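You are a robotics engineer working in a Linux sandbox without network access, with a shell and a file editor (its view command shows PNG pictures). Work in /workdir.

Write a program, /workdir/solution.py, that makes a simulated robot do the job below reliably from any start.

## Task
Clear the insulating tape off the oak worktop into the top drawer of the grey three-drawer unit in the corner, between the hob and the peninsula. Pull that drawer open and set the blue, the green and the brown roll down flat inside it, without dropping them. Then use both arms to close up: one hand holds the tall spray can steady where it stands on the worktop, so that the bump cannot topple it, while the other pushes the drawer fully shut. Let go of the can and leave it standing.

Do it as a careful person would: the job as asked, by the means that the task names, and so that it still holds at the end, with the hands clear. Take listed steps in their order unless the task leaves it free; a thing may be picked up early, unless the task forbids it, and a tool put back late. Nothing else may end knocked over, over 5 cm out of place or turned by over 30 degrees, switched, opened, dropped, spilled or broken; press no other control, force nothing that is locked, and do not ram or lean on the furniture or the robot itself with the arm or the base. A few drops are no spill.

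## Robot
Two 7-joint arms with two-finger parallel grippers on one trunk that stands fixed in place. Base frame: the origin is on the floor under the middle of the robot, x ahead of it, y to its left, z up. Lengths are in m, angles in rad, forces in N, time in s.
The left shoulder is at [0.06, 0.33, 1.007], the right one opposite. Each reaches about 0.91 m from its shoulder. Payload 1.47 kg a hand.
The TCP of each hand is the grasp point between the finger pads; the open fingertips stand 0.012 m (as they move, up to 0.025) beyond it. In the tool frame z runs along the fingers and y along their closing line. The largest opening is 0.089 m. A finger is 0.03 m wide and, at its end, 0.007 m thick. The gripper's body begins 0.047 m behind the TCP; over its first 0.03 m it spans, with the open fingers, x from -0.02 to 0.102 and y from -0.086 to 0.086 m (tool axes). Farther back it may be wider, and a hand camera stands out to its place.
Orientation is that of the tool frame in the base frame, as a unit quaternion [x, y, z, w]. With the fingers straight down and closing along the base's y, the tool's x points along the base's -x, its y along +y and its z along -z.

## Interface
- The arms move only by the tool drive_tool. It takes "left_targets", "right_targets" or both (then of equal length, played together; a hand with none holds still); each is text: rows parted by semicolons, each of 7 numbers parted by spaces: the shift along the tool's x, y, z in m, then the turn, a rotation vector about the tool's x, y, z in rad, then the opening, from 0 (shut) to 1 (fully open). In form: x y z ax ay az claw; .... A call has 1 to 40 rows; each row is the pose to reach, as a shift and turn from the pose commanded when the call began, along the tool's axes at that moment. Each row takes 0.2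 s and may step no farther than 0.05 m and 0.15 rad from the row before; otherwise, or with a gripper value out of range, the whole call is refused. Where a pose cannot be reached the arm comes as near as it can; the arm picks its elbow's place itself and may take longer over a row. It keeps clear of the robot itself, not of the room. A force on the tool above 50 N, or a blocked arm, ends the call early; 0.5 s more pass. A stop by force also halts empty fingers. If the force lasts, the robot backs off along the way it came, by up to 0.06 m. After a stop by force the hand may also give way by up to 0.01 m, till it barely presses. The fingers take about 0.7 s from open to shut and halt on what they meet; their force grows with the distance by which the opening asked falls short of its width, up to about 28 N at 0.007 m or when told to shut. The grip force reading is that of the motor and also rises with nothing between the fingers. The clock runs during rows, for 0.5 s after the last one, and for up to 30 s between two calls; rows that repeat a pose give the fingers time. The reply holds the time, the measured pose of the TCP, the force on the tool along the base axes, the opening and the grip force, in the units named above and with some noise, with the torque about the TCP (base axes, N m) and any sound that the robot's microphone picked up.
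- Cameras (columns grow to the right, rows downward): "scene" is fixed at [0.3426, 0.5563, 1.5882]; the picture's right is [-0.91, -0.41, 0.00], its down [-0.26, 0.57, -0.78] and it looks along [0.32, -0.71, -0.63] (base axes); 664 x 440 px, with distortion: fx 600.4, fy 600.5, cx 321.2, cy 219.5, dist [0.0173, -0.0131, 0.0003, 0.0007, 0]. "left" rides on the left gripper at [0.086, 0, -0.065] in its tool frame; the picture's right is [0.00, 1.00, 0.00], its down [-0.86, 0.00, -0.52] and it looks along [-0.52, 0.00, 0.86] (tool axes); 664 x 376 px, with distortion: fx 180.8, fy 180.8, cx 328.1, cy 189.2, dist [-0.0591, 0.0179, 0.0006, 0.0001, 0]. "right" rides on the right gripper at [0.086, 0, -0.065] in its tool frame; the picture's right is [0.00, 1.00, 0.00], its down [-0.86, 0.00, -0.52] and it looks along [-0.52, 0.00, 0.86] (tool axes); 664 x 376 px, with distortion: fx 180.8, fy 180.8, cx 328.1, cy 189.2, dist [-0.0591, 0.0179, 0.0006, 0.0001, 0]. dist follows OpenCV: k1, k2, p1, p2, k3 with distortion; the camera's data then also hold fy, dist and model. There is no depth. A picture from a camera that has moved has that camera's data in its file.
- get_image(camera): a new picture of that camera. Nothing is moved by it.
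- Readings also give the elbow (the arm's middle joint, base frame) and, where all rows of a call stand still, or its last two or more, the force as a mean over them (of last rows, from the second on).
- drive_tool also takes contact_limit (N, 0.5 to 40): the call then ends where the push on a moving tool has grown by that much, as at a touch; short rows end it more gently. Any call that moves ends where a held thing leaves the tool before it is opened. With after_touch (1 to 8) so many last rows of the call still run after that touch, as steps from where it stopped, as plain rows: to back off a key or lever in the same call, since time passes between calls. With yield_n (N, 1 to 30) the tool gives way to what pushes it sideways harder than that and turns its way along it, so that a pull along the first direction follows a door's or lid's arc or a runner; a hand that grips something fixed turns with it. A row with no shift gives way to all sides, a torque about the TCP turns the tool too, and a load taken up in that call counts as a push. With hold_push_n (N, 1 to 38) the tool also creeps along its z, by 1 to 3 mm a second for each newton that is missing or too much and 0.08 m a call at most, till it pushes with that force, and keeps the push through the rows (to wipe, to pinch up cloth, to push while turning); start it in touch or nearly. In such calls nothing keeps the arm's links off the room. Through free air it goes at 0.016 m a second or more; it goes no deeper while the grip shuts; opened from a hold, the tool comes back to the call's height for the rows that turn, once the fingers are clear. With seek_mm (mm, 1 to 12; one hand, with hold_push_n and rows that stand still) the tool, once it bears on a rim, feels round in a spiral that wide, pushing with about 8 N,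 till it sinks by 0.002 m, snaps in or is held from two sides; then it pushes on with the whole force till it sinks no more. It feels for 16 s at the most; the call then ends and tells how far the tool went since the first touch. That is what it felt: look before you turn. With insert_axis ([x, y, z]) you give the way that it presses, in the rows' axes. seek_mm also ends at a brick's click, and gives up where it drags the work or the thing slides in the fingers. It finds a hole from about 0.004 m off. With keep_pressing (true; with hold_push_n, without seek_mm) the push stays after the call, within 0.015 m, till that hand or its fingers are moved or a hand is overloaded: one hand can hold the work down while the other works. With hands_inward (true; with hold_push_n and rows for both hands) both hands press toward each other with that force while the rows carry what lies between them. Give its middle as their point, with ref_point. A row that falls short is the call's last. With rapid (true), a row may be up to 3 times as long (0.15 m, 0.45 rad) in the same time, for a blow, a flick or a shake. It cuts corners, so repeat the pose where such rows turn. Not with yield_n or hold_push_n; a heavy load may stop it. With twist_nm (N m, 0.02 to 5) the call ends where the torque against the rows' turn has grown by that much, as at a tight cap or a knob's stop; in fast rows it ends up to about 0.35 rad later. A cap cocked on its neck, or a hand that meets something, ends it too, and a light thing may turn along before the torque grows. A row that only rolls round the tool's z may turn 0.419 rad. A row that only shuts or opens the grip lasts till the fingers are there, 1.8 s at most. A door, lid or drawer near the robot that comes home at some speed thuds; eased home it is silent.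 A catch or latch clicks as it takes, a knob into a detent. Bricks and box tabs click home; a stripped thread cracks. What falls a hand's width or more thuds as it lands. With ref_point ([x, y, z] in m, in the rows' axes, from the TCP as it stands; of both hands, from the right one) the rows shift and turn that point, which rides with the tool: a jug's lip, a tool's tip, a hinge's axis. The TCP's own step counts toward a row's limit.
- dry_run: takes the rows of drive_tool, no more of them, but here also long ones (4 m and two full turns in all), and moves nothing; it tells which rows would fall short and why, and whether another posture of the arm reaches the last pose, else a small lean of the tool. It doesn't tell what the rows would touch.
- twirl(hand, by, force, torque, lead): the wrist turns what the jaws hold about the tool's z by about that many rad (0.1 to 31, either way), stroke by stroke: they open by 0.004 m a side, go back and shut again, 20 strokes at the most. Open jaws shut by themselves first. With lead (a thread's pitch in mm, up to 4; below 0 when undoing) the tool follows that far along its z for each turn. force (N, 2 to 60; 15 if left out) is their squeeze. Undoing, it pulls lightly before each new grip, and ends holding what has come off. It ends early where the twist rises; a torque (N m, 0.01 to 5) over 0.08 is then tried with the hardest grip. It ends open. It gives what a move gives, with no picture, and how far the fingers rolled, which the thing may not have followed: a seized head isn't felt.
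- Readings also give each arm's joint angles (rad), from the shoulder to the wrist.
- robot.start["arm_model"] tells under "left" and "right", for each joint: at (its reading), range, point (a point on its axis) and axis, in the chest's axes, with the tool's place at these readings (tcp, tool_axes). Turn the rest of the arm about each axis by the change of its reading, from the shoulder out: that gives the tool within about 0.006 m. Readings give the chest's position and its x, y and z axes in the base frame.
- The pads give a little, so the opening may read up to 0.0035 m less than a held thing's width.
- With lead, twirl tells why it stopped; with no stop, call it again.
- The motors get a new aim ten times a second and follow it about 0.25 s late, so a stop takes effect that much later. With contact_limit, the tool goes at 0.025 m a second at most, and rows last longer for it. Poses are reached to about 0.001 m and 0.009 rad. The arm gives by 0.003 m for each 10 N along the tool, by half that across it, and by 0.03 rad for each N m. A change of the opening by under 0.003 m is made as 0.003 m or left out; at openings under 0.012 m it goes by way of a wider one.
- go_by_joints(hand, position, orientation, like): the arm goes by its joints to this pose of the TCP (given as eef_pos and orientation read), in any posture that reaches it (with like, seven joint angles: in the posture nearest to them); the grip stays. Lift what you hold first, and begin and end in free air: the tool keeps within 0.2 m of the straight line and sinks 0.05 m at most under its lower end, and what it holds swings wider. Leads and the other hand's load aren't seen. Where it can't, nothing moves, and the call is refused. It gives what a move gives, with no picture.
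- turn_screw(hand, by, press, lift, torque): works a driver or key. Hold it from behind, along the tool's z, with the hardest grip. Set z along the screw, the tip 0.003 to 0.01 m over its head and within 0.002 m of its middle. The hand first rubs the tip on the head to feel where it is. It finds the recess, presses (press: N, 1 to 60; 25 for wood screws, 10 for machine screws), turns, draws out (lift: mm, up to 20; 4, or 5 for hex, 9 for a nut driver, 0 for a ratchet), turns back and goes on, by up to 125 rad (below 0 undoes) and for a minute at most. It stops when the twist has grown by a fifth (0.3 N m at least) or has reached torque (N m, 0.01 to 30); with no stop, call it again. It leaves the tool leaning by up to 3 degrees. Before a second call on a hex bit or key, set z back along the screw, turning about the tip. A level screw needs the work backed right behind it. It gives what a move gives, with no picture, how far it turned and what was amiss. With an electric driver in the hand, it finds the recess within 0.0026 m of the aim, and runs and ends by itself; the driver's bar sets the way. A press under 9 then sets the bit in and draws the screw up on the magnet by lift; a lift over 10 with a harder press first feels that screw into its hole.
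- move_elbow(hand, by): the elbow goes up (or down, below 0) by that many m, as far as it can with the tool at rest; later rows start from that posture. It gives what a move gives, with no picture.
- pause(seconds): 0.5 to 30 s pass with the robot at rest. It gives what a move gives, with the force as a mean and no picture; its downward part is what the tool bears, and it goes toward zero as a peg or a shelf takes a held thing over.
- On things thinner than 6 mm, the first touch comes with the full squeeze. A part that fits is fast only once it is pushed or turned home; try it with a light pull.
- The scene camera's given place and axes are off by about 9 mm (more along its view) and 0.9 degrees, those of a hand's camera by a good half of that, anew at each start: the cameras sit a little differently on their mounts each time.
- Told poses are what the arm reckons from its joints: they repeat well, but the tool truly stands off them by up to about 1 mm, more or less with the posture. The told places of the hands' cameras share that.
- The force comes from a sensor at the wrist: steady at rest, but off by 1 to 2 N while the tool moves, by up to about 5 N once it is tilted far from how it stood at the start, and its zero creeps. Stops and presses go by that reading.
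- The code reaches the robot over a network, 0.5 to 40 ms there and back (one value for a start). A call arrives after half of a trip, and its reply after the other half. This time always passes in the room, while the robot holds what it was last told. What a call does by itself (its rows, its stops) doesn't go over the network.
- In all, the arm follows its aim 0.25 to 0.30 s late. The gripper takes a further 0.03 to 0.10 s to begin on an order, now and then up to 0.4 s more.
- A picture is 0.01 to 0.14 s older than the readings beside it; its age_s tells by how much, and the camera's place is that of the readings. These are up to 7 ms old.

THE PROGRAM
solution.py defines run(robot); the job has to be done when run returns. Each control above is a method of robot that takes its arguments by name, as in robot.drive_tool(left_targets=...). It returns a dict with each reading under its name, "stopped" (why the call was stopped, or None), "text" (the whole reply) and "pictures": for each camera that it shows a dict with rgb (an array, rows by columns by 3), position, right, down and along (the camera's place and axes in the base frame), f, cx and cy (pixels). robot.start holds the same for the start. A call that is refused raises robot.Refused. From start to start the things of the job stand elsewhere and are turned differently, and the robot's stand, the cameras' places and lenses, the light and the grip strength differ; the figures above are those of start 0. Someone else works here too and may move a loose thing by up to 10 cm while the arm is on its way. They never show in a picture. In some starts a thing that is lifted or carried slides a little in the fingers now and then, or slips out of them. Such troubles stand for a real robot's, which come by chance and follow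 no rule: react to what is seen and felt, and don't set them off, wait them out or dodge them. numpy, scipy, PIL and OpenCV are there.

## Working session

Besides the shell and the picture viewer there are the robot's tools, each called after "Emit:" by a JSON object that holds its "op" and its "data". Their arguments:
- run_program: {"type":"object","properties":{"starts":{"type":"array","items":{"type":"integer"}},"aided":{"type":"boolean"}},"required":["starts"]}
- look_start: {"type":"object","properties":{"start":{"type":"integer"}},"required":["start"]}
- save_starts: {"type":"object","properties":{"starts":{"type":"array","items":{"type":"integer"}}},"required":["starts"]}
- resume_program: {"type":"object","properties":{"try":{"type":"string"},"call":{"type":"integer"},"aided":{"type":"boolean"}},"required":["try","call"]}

Start 0 reads:
time: 0.0
left_eef_pos: [0.3748, 0.113, 1.2152]
left_orientation: [0.001, 1.0, 0.0, 0.0]
left_contact_force: [0.0, 0.0, 0.0]
left_wrist_torque: [0.0, 0.0, 0.0]
left_opening: 0.0889
left_grip_force: 0.1
left_joint angles: [0.852, -0.208, -0.202, 1.531, -0.042, 1.813, -2.498]
left_elbow: [0.0609, 0.3449, 1.3039]
right_eef_pos: [0.326, -0.2168, 1.1921]
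right_orientation: [0.001, 1.0, 0.0, 0.0]
right_contact_force: [0.0, 0.0, 0.0]
right_wrist_torque: [0.0, 0.0, 0.0]
right_opening: 0.0889
right_grip_force: 0.0
right_joint angles: [1.201, -0.634, -0.447, 1.862, -0.271, 1.855, -2.386]
right_elbow: [0.032, -0.465, 1.2709]
chest position: [-0.0, 0.0001, 1.0071]
chest axes: [[1.0, -0.0004, 0.0], [0.0004, 1.0, 0.0], [0.0, 0.0, 1.0]]
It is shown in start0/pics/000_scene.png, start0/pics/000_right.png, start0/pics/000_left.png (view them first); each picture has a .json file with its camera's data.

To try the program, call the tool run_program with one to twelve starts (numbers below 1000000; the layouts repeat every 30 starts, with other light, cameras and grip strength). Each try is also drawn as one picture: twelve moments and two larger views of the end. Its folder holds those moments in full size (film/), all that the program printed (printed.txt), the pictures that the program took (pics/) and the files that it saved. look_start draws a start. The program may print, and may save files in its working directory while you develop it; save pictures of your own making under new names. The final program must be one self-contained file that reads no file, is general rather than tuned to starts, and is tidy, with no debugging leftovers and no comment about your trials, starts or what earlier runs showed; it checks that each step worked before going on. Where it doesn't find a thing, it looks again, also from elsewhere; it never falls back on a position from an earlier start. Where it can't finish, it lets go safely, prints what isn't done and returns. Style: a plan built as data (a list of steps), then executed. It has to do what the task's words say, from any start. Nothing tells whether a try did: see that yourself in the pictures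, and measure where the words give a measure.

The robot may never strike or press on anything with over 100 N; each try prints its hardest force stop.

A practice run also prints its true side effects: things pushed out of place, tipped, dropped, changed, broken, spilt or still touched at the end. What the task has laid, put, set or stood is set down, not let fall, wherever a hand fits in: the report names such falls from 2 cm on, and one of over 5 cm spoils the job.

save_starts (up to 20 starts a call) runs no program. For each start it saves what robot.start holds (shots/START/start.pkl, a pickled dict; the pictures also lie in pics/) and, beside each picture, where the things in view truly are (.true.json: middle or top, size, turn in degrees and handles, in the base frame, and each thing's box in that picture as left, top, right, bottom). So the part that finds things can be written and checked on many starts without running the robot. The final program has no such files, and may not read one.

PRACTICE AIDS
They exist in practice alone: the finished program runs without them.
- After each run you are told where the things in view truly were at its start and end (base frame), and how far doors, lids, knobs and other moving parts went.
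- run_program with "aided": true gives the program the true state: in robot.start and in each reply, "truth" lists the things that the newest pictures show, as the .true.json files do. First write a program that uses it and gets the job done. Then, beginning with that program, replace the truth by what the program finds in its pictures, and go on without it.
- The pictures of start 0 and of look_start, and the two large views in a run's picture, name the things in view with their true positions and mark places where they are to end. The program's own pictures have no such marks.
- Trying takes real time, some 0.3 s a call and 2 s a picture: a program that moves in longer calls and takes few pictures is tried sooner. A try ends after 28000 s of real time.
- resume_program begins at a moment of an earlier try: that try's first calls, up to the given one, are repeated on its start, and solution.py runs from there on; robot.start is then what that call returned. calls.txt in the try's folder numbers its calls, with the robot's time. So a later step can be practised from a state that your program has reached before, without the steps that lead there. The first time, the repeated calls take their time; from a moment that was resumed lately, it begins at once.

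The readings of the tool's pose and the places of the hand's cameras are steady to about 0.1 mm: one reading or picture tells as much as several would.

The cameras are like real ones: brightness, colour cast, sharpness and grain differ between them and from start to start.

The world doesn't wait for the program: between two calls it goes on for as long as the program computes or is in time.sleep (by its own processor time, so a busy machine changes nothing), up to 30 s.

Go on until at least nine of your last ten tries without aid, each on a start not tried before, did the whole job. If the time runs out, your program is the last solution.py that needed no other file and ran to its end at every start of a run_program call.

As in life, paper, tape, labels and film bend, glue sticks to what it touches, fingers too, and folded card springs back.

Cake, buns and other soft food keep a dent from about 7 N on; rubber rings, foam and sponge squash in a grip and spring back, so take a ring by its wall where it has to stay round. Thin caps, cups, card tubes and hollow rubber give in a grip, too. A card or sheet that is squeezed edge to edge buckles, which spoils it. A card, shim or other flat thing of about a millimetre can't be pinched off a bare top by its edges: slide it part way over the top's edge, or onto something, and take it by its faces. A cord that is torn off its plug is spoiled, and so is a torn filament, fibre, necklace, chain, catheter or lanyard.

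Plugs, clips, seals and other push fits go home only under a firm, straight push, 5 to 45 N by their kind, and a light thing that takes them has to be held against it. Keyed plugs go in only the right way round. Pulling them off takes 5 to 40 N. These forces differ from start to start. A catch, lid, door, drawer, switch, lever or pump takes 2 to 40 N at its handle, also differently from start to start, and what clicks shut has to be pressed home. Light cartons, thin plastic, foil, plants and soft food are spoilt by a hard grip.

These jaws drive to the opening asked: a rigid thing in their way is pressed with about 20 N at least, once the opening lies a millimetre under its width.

```bash
cd /workdir; ls -laR . | head -60; cat start0/pics/*.json; nproc; free -g; python3 -c "import cv2, numpy, scipy; print(cv2.__version__, numpy.__version__, scipy.__version__)"; pip list 2>/dev/null
```

```text
.:
total 16
drwxr-xr-x  4 agent agent 4096 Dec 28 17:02 .
drwxr-xr-x 22 root  root  4096 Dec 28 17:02 ..
drwxr-xr-x  2 agent agent 4096 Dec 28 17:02 pics
drwxr-xr-x  3 agent agent 4096 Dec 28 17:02 start0

./pics:
total 8
drwxr-xr-x 2 agent agent 4096 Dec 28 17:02 .
drwxr-xr-x 4 agent agent 4096 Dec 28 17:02 ..

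./start0:
total 12
drwxr-xr-x 3 agent agent 4096 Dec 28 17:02 .
drwxr-xr-x 4 agent agent 4096 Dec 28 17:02 ..
drwxr-xr-x 2 agent agent 4096 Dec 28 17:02 pics

./start0/pics:
total 1032
drwxr-xr-x 2 agent agent   4096 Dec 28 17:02 .
drwxr-xr-x 3 agent agent   4096 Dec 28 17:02 ..
-rw-r--r-- 1 agent agent    272 Jan  1  1970 000_left.json
-rw-r--r-- 1 agent agent 288300 Jan  1  1970 000_left.png
-rw-r--r-- 1 agent agent    273 Jan  1  1970 000_right.json
-rw-r--r-- 1 agent agent 339219 Jan  1  1970 000_right.png
-rw-r--r-- 1 agent agent    275 Jan  1  1970 000_scene.json
-rw-r--r-- 1 agent agent 401952 Jan  1  1970 000_scene.png
{"position": [0.2888, 0.1126, 1.2796], "right": [0.0012, 1.0, -0.0025], "down": [0.8566, 0.0003, 0.516], "along": [0.516, -0.0028, -0.8566], "f": 180.8, "cx": 328.1, "cy": 189.2, "fy": 180.8, "dist": [-0.0591, 0.0179, 0.0006, 0.0001, 0], "model": "radial", "age_s": 0.024}{"position": [0.24, -0.2167, 1.2565], "right": [0.0007, 1.0, -0.0013], "down": [0.8563, 0.0001, 0.5164], "along": [0.5164, -0.0014, -0.8563], "f": 180.8, "cx": 328.1, "cy": 189.2, "fy": 180.8, "dist": [-0.0591, 0.0179, 0.0006, 0.0001, 0], "model": "radial", "age_s": 0.033}{"position": [0.3426, 0.5563, 1.5882], "right": [-0.9131, -0.4077, 0.0], "down": [-0.256, 0.5734, -0.7782], "along": [0.3173, -0.7106, -0.628], "f": 600.4, "cx": 321.2, "cy": 219.5, "fy": 600.5, "dist": [0.0173, -0.0131, 0.0003, 0.0007, 0], "model": "radial", "age_s": 0.095}2
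               total        used        free      shared  buff/cache   available
Mem:               3           0           3           0           0           3
Swap:              0           0           0
4.12.0 2.3.5 1.16.1
```

View /workdir/start0/pics/000_scene.png

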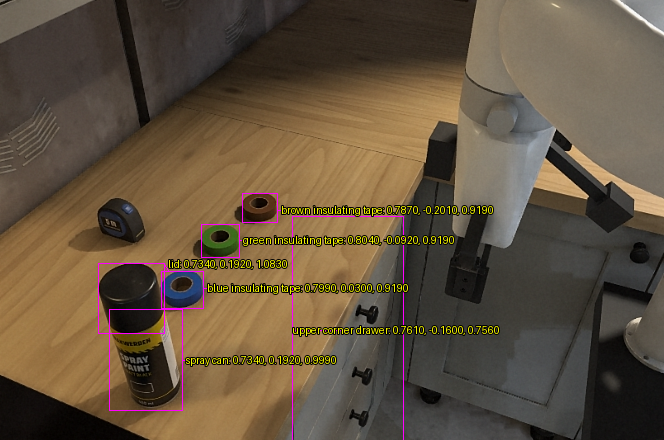

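View /workdir/start0/pics/000_left.png

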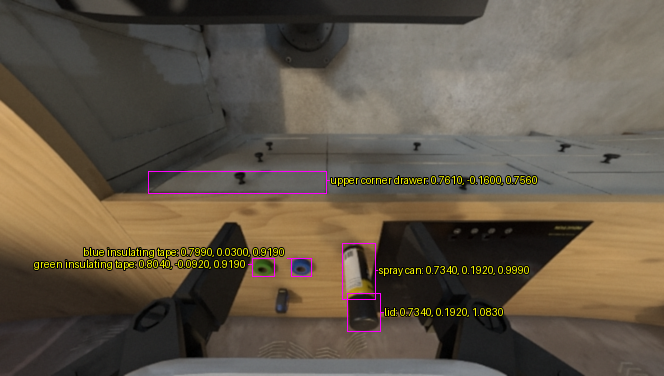

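View /workdir/start0/pics/000_right.png

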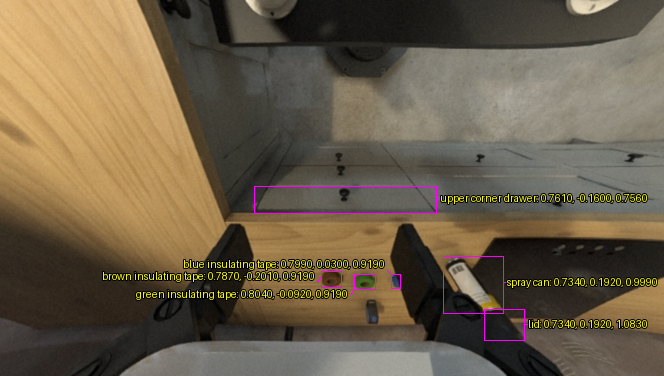

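Emit:
{"op": "save_starts", "data": {"starts": [0,1,2,3,4,5,6,7,8,9,10,11,12,13,14,15,16,17,18,19]}}

```text
shots/0: start.pkl, pics/000_scene.true.json, pics/000_right.true.json, pics/000_left.true.json
shots/1: start.pkl, pics/000_scene.true.json, pics/000_right.true.json, pics/000_left.true.json
shots/2: start.pkl, pics/000_scene.true.json, pics/000_right.true.json, pics/000_left.true.json
shots/3: start.pkl, pics/000_scene.true.json, pics/000_right.true.json, pics/000_left.true.json
shots/4: start.pkl, pics/000_scene.true.json, pics/000_right.true.json, pics/000_left.true.json
shots/5: start.pkl, pics/000_scene.true.json, pics/000_right.true.json, pics/000_left.true.json
shots/6: start.pkl, pics/000_scene.true.json, pics/000_right.true.json, pics/000_left.true.json
shots/7: start.pkl, pics/000_scene.true.json, pics/000_right.true.json, pics/000_left.true.json
shots/8: start.pkl, pics/000_scene.true.json, pics/000_right.true.json, pics/000_left.true.json
shots/9: start.pkl, pics/000_scene.true.json, pics/000_right.true.json, pics/000_left.true.json
shots/10: start.pkl, pics/000_scene.true.json, pics/000_right.true.json, pics/000_left.true.json
shots/11: start.pkl, pics/000_scene.true.json, pics/000_right.true.json, pics/000_left.true.json
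shots/12: start.pkl, pics/000_scene.true.json, pics/000_right.true.json, pics/000_left.true.json
shots/13: start.pkl, pics/000_scene.true.json, pics/000_right.true.json, pics/000_left.true.json
shots/14: start.pkl, pics/000_scene.true.json, pics/000_right.true.json, pics/000_left.true.json
shots/15: start.pkl, pics/000_scene.true.json, pics/000_right.true.json, pics/000_left.true.json
shots/16: start.pkl, pics/000_scene.true.json, pics/000_right.true.json, pics/000_left.true.json
shots/17: start.pkl, pics/000_scene.true.json, pics/000_right.true.json, pics/000_left.true.json
shots/18: start.pkl, pics/000_scene.true.json, pics/000_right.true.json, pics/000_left.true.json
shots/19: start.pkl, pics/000_scene.true.json, pics/000_right.true.json, pics/000_left.true.json
```

```bash
cd /workdir; ls shots/0 shots/0/pics; cat shots/0/pics/*.true.json; python3 -c "
import pickle
s=pickle.load(open('shots/0/start.pkl','rb'))
for k,v in s.items():
    if k=='pictures':
        for c,p in v.items(): print(c,{a:(b if a!='rgb' else b.shape) for a,b in p.items()})
    else: print(k,repr(v))
"
```

```text
shots/0:
pics
start.pkl

shots/0/pics:
000_left.json
000_left.png
000_left.true.json
000_right.json
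000_right.png
000_right.true.json
000_scene.json
000_scene.png
000_scene.true.json
{"time_s": 0.0, "things": [{"name": "upper corner drawer", "centre": [0.761, -0.16, 0.756], "handles": [[0.546, -0.16, 0.779]], "moves": "slides", "axis": [-1.0, 0.0, 0.0], "now": 0.0, "shut_open": [0.0, 0.42], "box": [148, 171, 326, 193]}, {"name": "blue insulating tape", "centre": [0.799, 0.03, 0.919], "size": [0.062, 0.062, 0.019], "yaw": -33.0, "tilt": 0, "foot_top_z": [0.91, 0.929], "box": [291, 258, 311, 276]}, {"name": "green insulating tape", "centre": [0.804, -0.092, 0.919], "size": [0.062, 0.062, 0.019], "yaw": -170.0, "tilt": 0, "foot_top_z": [0.91, 0.929], "box": [252, 258, 274, 276]}, {"name": "brown insulating tape", "centre": [0.787, -0.201, 0.919], "size": [0.062, 0.062, 0.019], "yaw": -166.0, "tilt": 0, "foot_top_z": [0.91, 0.929]}, {"name": "spray can", "centre": [0.734, 0.192, 0.999], "size": [0.066, 0.066, 0.179], "yaw": -166.0, "tilt": 0, "foot_top_z": [0.91, 1.089], "box": [342, 243, 375, 299]}, {"name": "lid", "centre": [0.734, 0.192, 1.083], "size": [0.066, 0.066, 0.051], "yaw": -166.0, "tilt": 0, "foot_top_z": [1.057, 1.109], "box": [347, 293, 380, 331]}]}{"time_s": 0.0, "things": [{"name": "upper corner drawer", "centre": [0.761, -0.16, 0.756], "handles": [[0.546, -0.16, 0.779]], "moves": "slides", "axis": [-1.0, 0.0, 0.0], "now": 0.0, "shut_open": [0.0, 0.42], "box": [254, 186, 436, 213]}, {"name": "blue insulating tape", "centre": [0.799, 0.03, 0.919], "size": [0.062, 0.062, 0.019], "yaw": -33.0, "tilt": 0, "foot_top_z": [0.91, 0.929], "box": [391, 274, 400, 288]}, {"name": "green insulating tape", "centre": [0.804, -0.092, 0.919], "size": [0.062, 0.062, 0.019], "yaw": -170.0, "tilt": 0, "foot_top_z": [0.91, 0.929], "box": [354, 274, 375, 289]}, {"name": "brown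 insulating tape", "centre": [0.787, -0.201, 0.919], "size": [0.062, 0.062, 0.019], "yaw": -166.0, "tilt": 0, "foot_top_z": [0.91, 0.929], "box": [321, 271, 341, 287]}, {"name": "spray can", "centre": [0.734, 0.192, 0.999], "size": [0.066, 0.066, 0.179], "yaw": -166.0, "tilt": 0, "foot_top_z": [0.91, 1.089], "box": [443, 256, 503, 313]}, {"name": "lid", "centre": [0.734, 0.192, 1.083], "size": [0.066, 0.066, 0.051], "yaw": -166.0, "tilt": 0, "foot_top_z": [1.057, 1.109], "box": [484, 309, 524, 340]}]}{"time_s": 0.0, "things": [{"name": "upper corner drawer", "centre": [0.761, -0.16, 0.756], "handles": [[0.546, -0.16, 0.779]], "moves": "slides", "axis": [-1.0, 0.0, 0.0], "now": 0.0, "shut_open": [0.0, 0.42], "box": [292, 216, 403, 448]}, {"name": "blue insulating tape", "centre": [0.799, 0.03, 0.919], "size": [0.062, 0.062, 0.019], "yaw": -33.0, "tilt": 0, "foot_top_z": [0.91, 0.929], "box": [161, 271, 203, 308]}, {"name": "green insulating tape", "centre": [0.804, -0.092, 0.919], "size": [0.062, 0.062, 0.019], "yaw": -170.0, "tilt": 0, "foot_top_z": [0.91, 0.929], "box": [201, 224, 239, 257]}, {"name": "brown insulating tape", "centre": [0.787, -0.201, 0.919], "size": [0.062, 0.062, 0.019], "yaw": -166.0, "tilt": 0, "foot_top_z": [0.91, 0.929], "box": [242, 193, 277, 222]}, {"name": "spray can", "centre": [0.734, 0.192, 0.999], "size": [0.066, 0.066, 0.179], "yaw": -166.0, "tilt": 0, "foot_top_z": [0.91, 1.089], "box": [109, 309, 182, 410]}, {"name": "lid", "centre": [0.734, 0.192, 1.083], "size": [0.066, 0.066, 0.051], "yaw": -166.0, "tilt": 0, "foot_top_z": [1.057, 1.109], "box": [98, 263, 164, 333]}]}stopped None
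text 'time: 0.0\nleft_eef_pos: [0.3748, 0.113, 1.2152]\nleft_orientation: [0.001, 1.0, 0.0, 0.0]\nleft_contact_force: [0.0, 0.0, 0.0]\nleft_wrist_torque: [0.0, 0.0, 0.0]\nleft_opening: 0.0889\nleft_grip_force: 0.1\nleft_joint angles: [0.852, -0.208, -0.202, 1.531, -0.042, 1.813, -2.498]\nleft_elbow: [0.0609, 0.3449, 1.3039]\nright_eef_pos: [0.326, -0.2168, 1.1921]\nright_orientation: [0.001, 1.0, 0.0, 0.0]\nright_contact_force: [0.0, 0.0, 0.0]\nright_wrist_torque: [0.0, 0.0, 0.0]\nright_opening: 0.0889\nright_grip_force: 0.0\nright_joint angles: [1.201, -0.634, -0.447, 1.862, -0.271, 1.855, -2.386]\nright_elbow: [0.032, -0.465, 1.2709]\nchest position: [-0.0, 0.0001, 1.0071]\nchest axes: [[1.0, -0.0004, 0.0], [0.0004, 1.0, 0.0], [0.0, 0.0, 1.0]]'
time 0.0
left_eef_pos [0.3748, 0.113, 1.2152]
left_orientation [0.001, 1.0, 0.0, 0.0]
left_contact_force [0.0, 0.0, 0.0]
left_wrist_torque [0.0, 0.0, 0.0]
left_opening 0.0889
left_grip_force 0.1
left_joint angles [0.852, -0.208, -0.202, 1.531, -0.042, 1.813, -2.498]
left_elbow [0.0609, 0.3449, 1.3039]
right_eef_pos [0.326, -0.2168, 1.1921]
right_orientation [0.001, 1.0, 0.0, 0.0]
right_contact_force [0.0, 0.0, 0.0]
right_wrist_torque [0.0, 0.0, 0.0]
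right_opening 0.0889
right_grip_force 0.0
right_joint angles [1.201, -0.634, -0.447, 1.862, -0.271, 1.855, -2.386]
right_elbow [0.032, -0.465, 1.2709]
chest position [-0.0, 0.0001, 1.0071]
chest axes [[1.0, -0.0004, 0.0], [0.0004, 1.0, 0.0], [0.0, 0.0, 1.0]]
scene {'position': array([0.3426, 0.5563, 1.5882]), 'right': array([-0.9131, -0.4077,  0.    ]), 'down': array([-0.256 ,  0.5734, -0.7782]), 'along': array([ 0.3173, -0.7106, -0.628 ]), 'f': 600.4, 'cx': 321.2, 'cy': 219.5, 'fy': 600.5, 'dist': array([ 0.0173, -0.0131,  0.0003,  0.0007,  0.    ]), 'model': 'radial', 'age_s': 0.095, 'rgb': (440, 664, 3)}
right {'position': array([ 0.24  , -0.2167,  1.2565]), 'right': array([ 7.0e-04,  1.0e+00, -1.3e-03]), 'down': array([8.563e-01, 1.000e-04, 5.164e-01]), 'along': array([ 0.5164, -0.0014, -0.8563]), 'f': 180.8, 'cx': 328.1, 'cy': 189.2, 'fy': 180.8, 'dist': array([-0.0591,  0.0179,  0.0006,  0.0001,  0.    ]), 'model': 'radial', 'age_s': 0.033, 'rgb': (376, 664, 3)}
left {'position': array([0.2888, 0.1126, 1.2796]), 'right': array([ 0.0012,  1.    , -0.0025]), 'down': array([8.566e-01, 3.000e-04, 5.160e-01]), 'along': array([ 0.516 , -0.0028, -0.8566]), 'f': 180.8, 'cx': 328.1, 'cy': 189.2, 'fy': 180.8, 'dist': array([-0.0591,  0.0179,  0.0006,  0.0001,  0.    ]), 'model': 'radial', 'age_s': 0.024, 'rgb': (376, 664, 3)}
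arm_model {'left': {'at': [0.85224, -0.20822, -0.20176, 1.53153, -0.04224, 1.81392, -2.49792], 'range': [[-3.05433, 3.05433], [-2.02458, 2.05949], [-3.05433, 3.05433], [-0.05236, 3.15905], [-3.05433, 3.05433], [-1.65806, 3.10669], [-3.05433, 3.05433]], 'point': [[0.06, 0.33, 0.0], [0.06, 0.33, 0.0], [0.0201, 0.3756, 0.2867], [0.0612, 0.3447, 0.2973], [0.314, 0.1588, 0.4549], [0.314, 0.1588, 0.4549], [0.3747, 0.1131, 0.358]], 'axis': [[0.0, 0.0, -1.0], [0.7528, 0.6583, 0.0], [0.1361, -0.1557, -0.9784], [0.6084, 0.7926, -0.0414], [-0.7759, 0.583, -0.2409], [0.6008, 0.7994, -0.0004], [0.0001, 0.0004, 1.0]], 'slides': [False, False, False, False, False, False, False], 'tcp': [0.3747, 0.113, 0.2082], 'tool_axes': [[-1.0, 0.0009, 0.0001], [0.0009, 1.0, -0.0004], [-0.0001, -0.0004, -1.0]]}, 'right': {'at': [1.20079, -0.63425, -0.44733, 1.86174, -0.27053, 1.85476, -2.38656], 'range': [[-3.05433, 3.05433], [-2.02458, 2.05949], [-3.05433, 3.05433], [-0.05236, 3.15905], [-3.05433, 3.05433], [-1.65806, 3.10669], [-3.05433, 3.05433]], 'point': [[0.06, -0.33, 0.0], [0.06, -0.33, 0.0], [-0.0028, -0.4919, 0.236], [0.0322, -0.4645, 0.2641], [0.2706, -0.2688, 0.4319], [0.2706, -0.2688, 0.4319], [0.3261, -0.2168, 0.3349]], 'axis': [[0.0, 0.0, 1.0], [-0.9323, 0.3616, 0.0], [-0.2142, -0.5524, 0.8056], [-0.7146, 0.6509, 0.2563], [0.6994, 0.6573, 0.2806], [-0.6848, 0.7287, -0.0001], [0.0004, 0.0002, -1.0]], 'slides': [False, False, False, False, False, False, False], 'tcp': [0.3261, -0.2167, 0.1851], 'tool_axes': [[-1.0, 0.0006, -0.0004], [0.0006, 1.0, 0.0002], [0.0004, 0.0002, -1.0]]}}
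```

Emit:
{"op": "save_starts", "data": {"starts": [20,21,22,23,24,25,26,27,28,29,30,31,32,33,34,35,36,37,38,39]}}

```text
shots/20: start.pkl, pics/000_scene.true.json, pics/000_right.true.json, pics/000_left.true.json
shots/21: start.pkl, pics/000_scene.true.json, pics/000_right.true.json, pics/000_left.true.json
shots/22: start.pkl, pics/000_scene.true.json, pics/000_right.true.json, pics/000_left.true.json
shots/23: start.pkl, pics/000_scene.true.json, pics/000_right.true.json, pics/000_left.true.json
shots/24: start.pkl, pics/000_scene.true.json, pics/000_right.true.json, pics/000_left.true.json
shots/25: start.pkl, pics/000_scene.true.json, pics/000_right.true.json, pics/000_left.true.json
shots/26: start.pkl, pics/000_scene.true.json, pics/000_right.true.json, pics/000_left.true.json
shots/27: start.pkl, pics/000_scene.true.json, pics/000_right.true.json, pics/000_left.true.json
shots/28: start.pkl, pics/000_scene.true.json, pics/000_right.true.json, pics/000_left.true.json
shots/29: start.pkl, pics/000_scene.true.json, pics/000_right.true.json, pics/000_left.true.json
shots/30: start.pkl, pics/000_scene.true.json, pics/000_right.true.json, pics/000_left.true.json
shots/31: start.pkl, pics/000_scene.true.json, pics/000_right.true.json, pics/000_left.true.json
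shots/32: start.pkl, pics/000_scene.true.json, pics/000_right.true.json, pics/000_left.true.json
shots/33: start.pkl, pics/000_scene.true.json, pics/000_right.true.json, pics/000_left.true.json
shots/34: start.pkl, pics/000_scene.true.json, pics/000_right.true.json, pics/000_left.true.json
shots/35: start.pkl, pics/000_scene.true.json, pics/000_right.true.json, pics/000_left.true.json
shots/36: start.pkl, pics/000_scene.true.json, pics/000_right.true.json, pics/000_left.true.json
shots/37: start.pkl, pics/000_scene.true.json, pics/000_right.true.json, pics/000_left.true.json
shots/38: start.pkl, pics/000_scene.true.json, pics/000_right.true.json, pics/000_left.true.json
shots/39: start.pkl, pics/000_scene.true.json, pics/000_right.true.json, pics/000_left.true.json
```

```bash
cd /workdir; cat > summ.py <<'E'
import pickle,json,glob,numpy as np,sys
for i in sorted(int(p.split('/')[1]) for p in glob.glob('shots/*/start.pkl')):
    s=pickle.load(open(f'shots/{i}/start.pkl','rb'))
    T={}
    for c in ['scene','left','right']:
        for t in json.load(open(f'shots/{i}/pics/000_{c}.true.json'))['things']: T[t['name']]=t
    o=f'{i:2d} '
    for n,t in T.items():
        if 'drawer' in n: o+=f"{n[:5]} h{t['handles'][0]} ax{t['axis'][:2]} {t['now']} {t['shut_open']} "
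    for n in ['blue insulating tape','green insulating tape','brown insulating tape','spray can']:
        t=T.get(n)
        o+=f"{n[:3]}{t['centre'] if t else None} "
    print(o, set(T)-{'blue insulating tape','green insulating tape','brown insulating tape','spray can','lid','upper corner drawer'})
    print('     ',s['left_eef_pos'],s['right_eef_pos'],s['pictures']['scene']['position'],s['pictures']['scene']['along'],s['pictures']['scene']['f'],s['pictures']['left']['f'],T['spray can']['size'],T['blue insulating tape']['size'], s['chest position'])
E
python3 summ.py
```

```text
 0 upper h[0.546, -0.16, 0.779] ax[-1.0, 0.0] 0.0 [0.0, 0.42] blu[0.799, 0.03, 0.919] gre[0.804, -0.092, 0.919] bro[0.787, -0.201, 0.919] spr[0.734, 0.192, 0.999]  set()
      [0.3748, 0.113, 1.2152] [0.326, -0.2168, 1.1921] [0.3426 0.5563 1.5882] [ 0.3173 -0.7106 -0.628 ] 600.4 180.8 [0.066, 0.066, 0.179] [0.062, 0.062, 0.019] [-0.0, 0.0001, 1.0071]
 1 upper h[0.535, 0.238, 0.779] ax[-0.71, -0.71] 0.0 [0.0, 0.42] blu[0.549, 0.571, 0.919] gre[0.645, 0.508, 0.919] bro[0.735, 0.384, 0.919] spr[0.392, 0.464, 0.999]  set()
      [0.3203, 0.3337, 1.2015] [0.388, 0.0579, 1.0992] [ 0.886  -0.2622  1.636 ] [-0.4182  0.6287 -0.6557] 592.6 180.8 [0.066, 0.066, 0.179] [0.062, 0.062, 0.019] [-0.0002, 0.0001, 1.0069]
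 2 upper h[0.535, 0.308, 0.779] ax[-0.71, -0.71] 0.0 [0.0, 0.42] blu[0.573, 0.632, 0.919] gre[0.646, 0.533, 0.92] bro[0.769, 0.446, 0.919] spr[0.474, 0.521, 0.999]  set()
      [0.2991, 0.3873, 1.178] [0.3154, 0.0556, 1.1703] [ 0.5423 -0.2152  1.7495] [-0.009   0.6185 -0.7857] 486.5 180.8 [0.066, 0.066, 0.179] [0.062, 0.062, 0.019] [-0.0002, -0.0001, 1.007]
 3 upper h[0.57, 0.202, 0.779] ax[-0.71, -0.71] 0.0 [0.0, 0.42] blu[0.614, 0.538, 0.919] gre[0.687, 0.46, 0.919] bro[0.754, 0.344, 0.919] spr[0.563, 0.685, 0.999]  {'hob zone four key'}
      [0.3756, 0.4913, 1.1989] [0.3184, 0.0375, 1.1474] [ 0.7236 -0.2724  1.6631] [-0.2715  0.6502 -0.7096] 460.4 180.8 [0.066, 0.066, 0.179] [0.062, 0.062, 0.019] [0.0, 0.0, 1.007]
 4 upper h[0.605, 0.238, 0.779] ax[-0.71, -0.71] 0.0 [0.0, 0.42] blu[0.632, 0.535, 0.919] gre[0.737, 0.476, 0.919] bro[0.816, 0.403, 0.919] spr[0.573, 0.644, 0.999]  {'hob zone four key'}
      [0.4041, 0.4609, 1.1621] [0.32, 0.0126, 1.2246] [ 0.7248 -0.4122  1.5663] [-0.2425  0.7633 -0.5987] 499.6 180.8 [0.066, 0.066, 0.179] [0.062, 0.062, 0.019] [0.0003, -0.0, 1.007]
 5 upper h[0.596, -0.16, 0.779] ax[-1.0, 0.0] 0.0 [0.0, 0.42] blu[0.836, 0.066, 0.919] gre[0.861, -0.043, 0.92] bro[0.833, -0.21, 0.919] spr[0.652, -0.049, 0.999]  set()
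      [0.3747, 0.1134, 1.1488] [0.3325, -0.2071, 1.2149] [0.2092 0.7827 1.7579] [ 0.3485 -0.7177 -0.6029] 600.4 180.8 [0.066, 0.066, 0.179] [0.062, 0.062, 0.019] [-0.0001, -0.0001, 1.0071]
 6 upper h[0.535, 0.238, 0.779] ax[-0.71, -0.71] 0.0 [0.0, 0.42] blu[0.566, 0.581, 0.919] gre[0.626, 0.505, 0.919] bro[0.73, 0.398, 0.919] spr[0.552, 0.698, 0.999]  set()
      [0.3437, 0.4767, 1.1479] [0.3186, 0.0265, 1.183] [ 0.7734 -0.2674  1.6486] [-0.3573  0.6492 -0.6714] 517.0 180.8 [0.066, 0.066, 0.179] [0.062, 0.062, 0.019] [0.0, 0.0001, 1.007]
 7 upper h[0.57, 0.273, 0.779] ax[-0.71, -0.71] 0.0 [0.0, 0.42] blu[0.612, 0.619, 0.919] gre[0.66, 0.523, 0.919] bro[0.75, 0.425, 0.919] spr[0.432, 0.658, 0.999]  set()
      [0.4262, 0.4777, 1.2063] [0.3887, 0.0484, 1.0991] [ 0.8712 -0.308   1.4828] [-0.4254  0.7375 -0.5245] 524.7 180.8 [0.066, 0.066, 0.179] [0.062, 0.062, 0.019] [-0.0001, -0.0001, 1.007]
 8 upper h[0.535, 0.308, 0.779] ax[-0.71, -0.71] 0.0 [0.0, 0.42] blu[0.543, 0.641, 0.919] gre[0.61, 0.572, 0.919] bro[0.742, 0.432, 0.919] spr[0.614, 0.698, 0.999]  set()
      [0.3102, 0.4567, 1.1488] [0.3198, 0.0276, 1.1365] [ 0.5848 -0.2584  1.7151] [-0.1119  0.6745 -0.7297] 487.4 180.8 [0.066, 0.066, 0.179] [0.062, 0.062, 0.019] [0.0002, 0.0001, 1.007]
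 9 upper h[0.641, 0.273, 0.779] ax[-0.71, -0.71] 0.0 [0.0, 0.42] blu[0.651, 0.591, 0.919] gre[0.745, 0.526, 0.919] bro[0.851, 0.405, 0.919] spr[0.486, 0.619, 0.999]  {'hob zone four key'}
      [0.3281, 0.4213, 1.1359] [0.3144, 0.0575, 1.1591] [ 0.7471 -0.2982  1.6526] [-0.2357  0.6905 -0.6839] 495.2 180.8 [0.066, 0.066, 0.179] [0.062, 0.062, 0.019] [0.0, 0.0, 1.007]
10 upper h[0.596, -0.21, 0.779] ax[-1.0, 0.0] 0.0 [0.0, 0.42] blu[0.868, 0.0, 0.919] gre[0.869, -0.099, 0.92] bro[0.849, -0.231, 0.919] spr[0.933, 0.174, 0.999]  set()
      [0.3751, 0.1126, 1.129] [0.3423, -0.1895, 1.143] [0.3972 0.509  1.5992] [ 0.3925 -0.6609 -0.6397] 568.6 180.8 [0.066, 0.066, 0.179] [0.062, 0.062, 0.019] [-0.0001, -0.0, 1.0069]
11 upper h[0.596, -0.26, 0.779] ax[-1.0, 0.0] 0.0 [0.0, 0.42] blu[0.836, -0.035, 0.919] gre[0.843, -0.161, 0.92] bro[0.85, -0.31, 0.919] spr[0.648, 0.074, 0.999]  set()
      [0.4616, 0.023, 1.1231] [0.3708, -0.2775, 1.1322] [ 0.1894 -0.8104  1.4288] [ 0.5029  0.6925 -0.5173] 480.4 180.8 [0.066, 0.066, 0.179] [0.062, 0.062, 0.019] [-0.0001, -0.0001, 1.007]
12 upper h[0.605, 0.238, 0.779] ax[-0.71, -0.71] 0.0 [0.0, 0.42] blu[0.626, 0.555, 0.919] gre[0.72, 0.504, 0.919] bro[0.795, 0.399, 0.919] spr[0.635, 0.673, 0.999]  {'hob zone four key', 'hob zone three key'}
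      [0.3832, 0.5261, 1.2143] [0.3153, 0.0578, 1.1835] [ 0.6284 -0.4681  1.4689] [-0.1336  0.8386 -0.5281] 477.4 180.8 [0.066, 0.066, 0.179] [0.062, 0.062, 0.019] [-0.0002, -0.0001, 1.0071]
13 upper h[0.57, 0.344, 0.779] ax[-0.71, -0.71] 0.0 [0.0, 0.42] blu[0.602, 0.659, 0.919] gre[0.662, 0.576, 0.919] bro[0.757, 0.483, 0.919] spr[0.496, 0.772, 0.999]  set()
      [0.2516, 0.3886, 1.2241] [0.3882, 0.0515, 1.0988] [ 0.6305 -0.0932  1.741 ] [-0.1424  0.6028 -0.7851] 442.7 180.8 [0.066, 0.066, 0.179] [0.062, 0.062, 0.019] [-0.0002, 0.0, 1.007]
14 upper h[0.546, -0.26, 0.779] ax[-1.0, 0.0] 0.0 [0.0, 0.42] blu[0.806, -0.058, 0.919] gre[0.809, -0.178, 0.92] bro[0.782, -0.31, 0.919] spr[0.681, 0.054, 0.999]  set()
      [0.3841, 0.076, 1.1878] [0.2904, -0.263, 1.2243] [ 0.252  -0.8015  1.5512] [ 0.3771  0.6908 -0.6169] 486.5 180.8 [0.066, 0.066, 0.179] [0.062, 0.062, 0.019] [-0.0001, 0.0001, 1.0069]
15 upper h[0.605, 0.308, 0.779] ax[-0.71, -0.71] 0.0 [0.0, 0.42] blu[0.648, 0.649, 0.919] gre[0.725, 0.576, 0.92] bro[0.81, 0.452, 0.919] spr[0.539, 0.716, 0.999]  set()
      [0.3125, 0.3413, 1.1927] [0.3197, 0.0058, 1.2136] [ 0.7416 -0.2548  1.7019] [-0.287   0.6556 -0.6984] 520.0 180.8 [0.066, 0.066, 0.179] [0.062, 0.062, 0.019] [-0.0001, 0.0, 1.007]
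16 upper h[0.605, 0.238, 0.779] ax[-0.71, -0.71] 0.0 [0.0, 0.42] blu[0.636, 0.576, 0.919] gre[0.695, 0.501, 0.92] bro[0.799, 0.396, 0.919] spr[0.471, 0.461, 0.999]  set()
      [0.3138, 0.3399, 1.2151] [0.3157, 0.0553, 1.142] [ 0.71   -0.427   1.5657] [-0.2049  0.7653 -0.6102] 527.2 180.8 [0.066, 0.066, 0.179] [0.062, 0.062, 0.019] [-0.0001, 0.0001, 1.007]
17 upper h[0.596, -0.26, 0.779] ax[-1.0, 0.0] 0.0 [0.0, 0.42] blu[0.86, -0.08, 0.919] gre[0.869, -0.18, 0.92] bro[0.857, -0.298, 0.919] spr[0.676, -0.005, 0.999]  set()
      [0.3902, 0.0314, 1.0989] [0.3379, -0.3163, 1.1614] [ 0.1259 -0.775   1.9919] [ 0.4128  0.4495 -0.7922] 600.4 180.8 [0.066, 0.066, 0.179] [0.062, 0.062, 0.019] [-0.0002, -0.0, 1.0071]
18 upper h[0.546, -0.26, 0.779] ax[-1.0, 0.0] 0.0 [0.0, 0.42] blu[0.773, -0.036, 0.919] gre[0.784, -0.15, 0.919] bro[0.786, -0.3, 0.919] spr[0.621, -0.033, 0.999]  set()
      [0.3913, 0.0029, 1.1257] [0.3157, -0.2322, 1.1678] [ 0.2358 -0.9519  1.9693] [ 0.2753  0.6038 -0.7481] 600.4 180.8 [0.066, 0.066, 0.179] [0.062, 0.062, 0.019] [-0.0002, 0.0001, 1.007]
19 upper h[0.546, -0.26, 0.779] ax[-1.0, 0.0] 0.0 [0.0, 0.42] blu[0.818, -0.044, 0.919] gre[0.801, -0.149, 0.919] bro[0.814, -0.3, 0.919] spr[0.709, 0.09, 0.999]  set()
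      [0.3838, 0.0766, 1.208] [0.3144, -0.2332, 1.1708] [ 0.1477 -0.7976  1.4399] [ 0.5012  0.6866 -0.5267] 462.9 180.8 [0.066, 0.066, 0.179] [0.062, 0.062, 0.019] [0.0001, -0.0001, 1.0069]
20 upper h[0.596, -0.16, 0.779] ax[-1.0, 0.0] 0.0 [0.0, 0.42] blu[0.848, 0.058, 0.919] gre[0.831, -0.098, 0.919] bro[0.837, -0.214, 0.919] spr[0.656, 0.228, 0.999]  set()
      [0.3829, 0.0799, 1.1889] [0.3326, -0.2067, 1.2171] [ 0.5161 -0.7028  1.6166] [ 0.0925  0.7459 -0.6596] 503.0 180.8 [0.066, 0.066, 0.179] [0.062, 0.062, 0.019] [0.0001, 0.0001, 1.0072]
21 upper h[0.546, -0.26, 0.779] ax[-1.0, 0.0] 0.0 [0.0, 0.42] blu[0.813, -0.045, 0.919] gre[0.784, -0.143, 0.919] bro[0.809, -0.328, 0.919] spr[0.779, 0.102, 0.999]  set()
      [0.3884, 0.0473, 1.0987] [0.3581, -0.293, 1.1318] [ 0.3067 -0.6846  1.6624] [ 0.3619  0.5779 -0.7315] 433.6 180.8 [0.066, 0.066, 0.179] [0.062, 0.062, 0.019] [-0.0001, 0.0, 1.0071]
22 upper h[0.596, -0.21, 0.779] ax[-1.0, 0.0] 0.0 [0.0, 0.42] blu[0.868, -0.027, 0.919] gre[0.85, -0.117, 0.92] bro[0.858, -0.229, 0.919] spr[0.645, -0.101, 0.999]  set()
      [0.3176, 0.0386, 1.1475] [0.3891, -0.2506, 1.121] [0.4397 0.5925 1.4468] [ 0.2256 -0.8345 -0.5027] 600.4 180.8 [0.066, 0.066, 0.179] [0.062, 0.062, 0.019] [0.0001, -0.0002, 1.0069]
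23 upper h[0.546, -0.16, 0.779] ax[-1.0, 0.0] 0.0 [0.0, 0.42] blu[0.8, 0.037, 0.919] gre[0.783, -0.054, 0.919] bro[0.775, -0.208, 0.919] spr[0.787, 0.138, 0.999]  set()
      [0.3773, 0.1055, 1.2003] [0.3522, -0.1698, 1.1801] [ 0.309  -0.8816  1.9423] [ 0.2179  0.6587 -0.7202] 600.4 180.8 [0.066, 0.066, 0.179] [0.062, 0.062, 0.019] [0.0, -0.0001, 1.0068]
24 upper h[0.641, 0.273, 0.779] ax[-0.71, -0.71] 0.0 [0.0, 0.42] blu[0.663, 0.593, 0.919] gre[0.734, 0.547, 0.919] bro[0.858, 0.423, 0.919] spr[0.542, 0.682, 0.999]  set()
      [0.2557, 0.3847, 1.2163] [0.3913, 0.0155, 1.1481] [-0.2982  0.9058  1.7393] [ 0.6948 -0.4481 -0.5625] 600.4 180.8 [0.066, 0.066, 0.179] [0.062, 0.062, 0.019] [-0.0001, -0.0001, 1.007]
25 upper h[0.546, -0.26, 0.779] ax[-1.0, 0.0] 0.0 [0.0, 0.42] blu[0.82, -0.058, 0.919] gre[0.801, -0.157, 0.919] bro[0.817, -0.316, 0.919] spr[0.69, 0.108, 0.999]  set()
      [0.3194, 0.0277, 1.1658] [0.3101, -0.2393, 1.1801] [ 0.3144 -0.7413  1.6139] [ 0.3434  0.6426 -0.6849] 456.9 180.8 [0.066, 0.066, 0.179] [0.062, 0.062, 0.019] [0.0001, 0.0, 1.0071]
26 upper h[0.546, -0.26, 0.779] ax[-1.0, 0.0] 0.0 [0.0, 0.42] blu[0.783, -0.041, 0.919] gre[0.803, -0.142, 0.919] bro[0.788, -0.283, 0.919] spr[0.586, -0.076, 0.999]  set()
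      [0.3184, 0.0363, 1.1674] [0.3295, -0.3246, 1.1308] [ 0.3024 -0.8925  1.5489] [ 0.2883  0.7586 -0.5844] 571.3 180.8 [0.066, 0.066, 0.179] [0.062, 0.062, 0.019] [-0.0001, 0.0001, 1.0069]
27 upper h[0.596, -0.21, 0.779] ax[-1.0, 0.0] 0.0 [0.0, 0.42] blu[0.837, 0.0, 0.919] gre[0.845, -0.11, 0.919] bro[0.84, -0.231, 0.919] spr[0.765, 0.16, 0.999]  set()
      [0.3844, 0.0748, 1.1734] [0.3083, -0.242, 1.1571] [0.3094 0.4821 1.5717] [ 0.4161 -0.666  -0.6192] 584.0 180.8 [0.066, 0.066, 0.179] [0.062, 0.062, 0.019] [-0.0003, -0.0, 1.007]
28 upper h[0.546, -0.16, 0.779] ax[-1.0, 0.0] 0.0 [0.0, 0.42] blu[0.78, 0.05, 0.919] gre[0.8, -0.099, 0.92] bro[0.778, -0.203, 0.919] spr[0.887, 0.212, 0.999]  set()
      [0.3709, 0.1265, 1.1706] [0.3383, -0.1969, 1.1231] [ 0.5608 -1.1682  1.6042] [ 0.003   0.8813 -0.4726] 600.4 180.8 [0.066, 0.066, 0.179] [0.062, 0.062, 0.019] [0.0001, -0.0001, 1.0069]
29 upper h[0.57, 0.273, 0.779] ax[-0.71, -0.71] 0.0 [0.0, 0.42] blu[0.598, 0.605, 0.919] gre[0.674, 0.538, 0.919] bro[0.769, 0.401, 0.919] spr[0.564, 0.723, 0.999]  set()
      [0.3029, 0.4398, 1.2027] [0.3187, 0.0381, 1.1742] [ 0.7754 -0.453   1.9612] [-0.2346  0.6449 -0.7274] 600.4 180.8 [0.066, 0.066, 0.179] [0.062, 0.062, 0.019] [-0.0, -0.0, 1.0071]
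30 upper h[0.546, -0.16, 0.779] ax[-1.0, 0.0] 0.0 [0.0, 0.42] blu[0.799, 0.03, 0.919] gre[0.804, -0.092, 0.919] bro[0.787, -0.201, 0.919] spr[0.734, 0.192, 0.999]  set()
      [0.3737, 0.1177, 1.2069] [0.3536, -0.169, 1.1866] [-0.0565 -0.9468  1.5959] [ 0.5201  0.6972 -0.4934] 600.4 180.8 [0.066, 0.066, 0.179] [0.062, 0.062, 0.019] [-0.0, -0.0001, 1.0071]
31 upper h[0.535, 0.238, 0.779] ax[-0.71, -0.71] 0.0 [0.0, 0.42] blu[0.549, 0.571, 0.919] gre[0.645, 0.508, 0.919] bro[0.735, 0.384, 0.919] spr[0.392, 0.464, 0.999]  set()
      [0.2955, 0.4323, 1.2076] [0.3885, 0.0481, 1.0989] [ 1.1864 -0.6104  1.6065] [-0.5414  0.701  -0.4642] 600.4 180.8 [0.066, 0.066, 0.179] [0.062, 0.062, 0.019] [-0.0, 0.0, 1.0071]
32 upper h[0.535, 0.308, 0.779] ax[-0.71, -0.71] 0.0 [0.0, 0.42] blu[0.573, 0.632, 0.919] gre[0.646, 0.533, 0.92] bro[0.769, 0.446, 0.919] spr[0.474, 0.521, 0.999]  set()
      [0.3502, 0.4556, 1.17] [0.317, 0.0439, 1.1517] [ 0.6726 -0.2941  1.6831] [-0.1981  0.6878 -0.6984] 552.6 180.8 [0.066, 0.066, 0.179] [0.062, 0.062, 0.019] [0.0, 0.0001, 1.0069]
33 upper h[0.57, 0.202, 0.779] ax[-0.71, -0.71] 0.0 [0.0, 0.42] blu[0.614, 0.537, 0.919] gre[0.687, 0.46, 0.919] bro[0.754, 0.344, 0.919] spr[0.564, 0.685, 0.999]  {'hob zone four key', 'hob zone three key'}
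      [0.3437, 0.4834, 1.1485] [0.3884, 0.0507, 1.0982] [ 0.896  -0.2292  1.6401] [-0.4384  0.6008 -0.6684] 522.2 180.8 [0.066, 0.066, 0.179] [0.062, 0.062, 0.019] [0.0, 0.0001, 1.007]
34 upper h[0.605, 0.238, 0.779] ax[-0.71, -0.71] 0.0 [0.0, 0.42] blu[0.632, 0.535, 0.919] gre[0.737, 0.476, 0.919] bro[0.816, 0.403, 0.919] spr[0.573, 0.644, 0.999]  {'hob zone four key'}
      [0.3623, 0.3918, 1.1231] [0.3855, 0.0682, 1.0989] [ 0.6638 -0.2286  1.7015] [-0.103   0.6356 -0.7651] 437.1 180.8 [0.066, 0.066, 0.179] [0.062, 0.062, 0.019] [0.0, -0.0001, 1.007]
35 upper h[0.596, -0.16, 0.779] ax[-1.0, 0.0] 0.0 [0.0, 0.42] blu[0.836, 0.066, 0.919] gre[0.861, -0.043, 0.92] bro[0.833, -0.21, 0.919] spr[0.652, -0.049, 0.999]  set()
      [0.379, 0.0969, 1.2038] [0.3274, -0.2151, 1.1633] [0.3603 0.8849 1.7071] [ 0.2204 -0.796  -0.5638] 600.4 180.8 [0.066, 0.066, 0.179] [0.062, 0.062, 0.019] [-0.0, 0.0001, 1.0069]
36 upper h[0.535, 0.238, 0.779] ax[-0.71, -0.71] 0.0 [0.0, 0.42] blu[0.566, 0.581, 0.919] gre[0.626, 0.505, 0.919] bro[0.73, 0.397, 0.919] spr[0.552, 0.698, 0.999]  {'hob zone four key'}
      [0.3854, 0.4537, 1.1195] [0.3895, 0.0404, 1.099] [ 0.6265 -0.2234  1.711 ] [-0.1146  0.6393 -0.7604] 431.0 180.8 [0.066, 0.066, 0.179] [0.062, 0.062, 0.019] [-0.0, 0.0, 1.0069]
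37 upper h[0.57, 0.273, 0.779] ax[-0.71, -0.71] 0.0 [0.0, 0.42] blu[0.612, 0.619, 0.919] gre[0.66, 0.523, 0.919] bro[0.75, 0.425, 0.919] spr[0.432, 0.658, 0.999]  {'hob zone four key'}
      [0.3326, 0.4688, 1.1448] [0.3152, 0.0564, 1.1602] [ 0.615  -0.3888  2.0052] [-0.0482  0.6091 -0.7916] 598.7 180.8 [0.066, 0.066, 0.179] [0.062, 0.062, 0.019] [-0.0001, -0.0001, 1.0071]
38 upper h[0.535, 0.308, 0.779] ax[-0.71, -0.71] 0.0 [0.0, 0.42] blu[0.543, 0.641, 0.919] gre[0.61, 0.572, 0.919] bro[0.742, 0.432, 0.919] spr[0.614, 0.698, 0.999]  set()
      [0.3568, 0.5322, 1.1356] [0.3892, 0.0431, 1.0987] [ 0.8623 -0.2904  1.5616] [-0.409   0.7018 -0.5833] 562.9 180.8 [0.066, 0.066, 0.179] [0.062, 0.062, 0.019] [-0.0001, -0.0002, 1.007]
39 upper h[0.641, 0.273, 0.779] ax[-0.71, -0.71] 0.0 [0.0, 0.42] blu[0.651, 0.591, 0.919] gre[0.745, 0.526, 0.919] bro[0.851, 0.405, 0.919] spr[0.486, 0.619, 0.999]  set()
      [0.2577, 0.3843, 1.2229] [0.3185, 0.0341, 1.1676] [ 0.7337 -0.2831  1.6822] [-0.2264  0.6701 -0.7069] 497.4 180.8 [0.066, 0.066, 0.179] [0.062, 0.062, 0.019] [-0.0, -0.0001, 1.0069]
```

```bash
cd /workdir; mkdir -p v; cat > mont.py <<'E'
import pickle,sys,numpy as np,cv2
cam=sys.argv[1]; ids=[int(a) for a in sys.argv[3:]]
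ims=[]
for i in ids:
    s=pickle.load(open(f'shots/{i}/start.pkl','rb'))
    im=s['pictures'][cam]['rgb'][:,:,::-1].copy()
    cv2.putText(im,str(i),(5,25),0,0.9,(0,255,255),2)
    ims.append(im)
while len(ims)%3: ims.append(ims[0]*0)
cv2.imwrite(sys.argv[2],np.vstack([np.hstack(ims[k:k+3]) for k in range(0,len(ims),3)]))
E
python3 mont.py scene v/a.png 1 2 3 4 5 7 10 11 13; python3 mont.py scene v/b.png 14 16 17 22 24 26 28 30 31;  python3 mont.py right v/c.png 1 2 3 4 5 7 10 11 13; python3 mont.py left v/d.png 1 2 3 4 5 7 10 11 13
```

```text
(no output)
```

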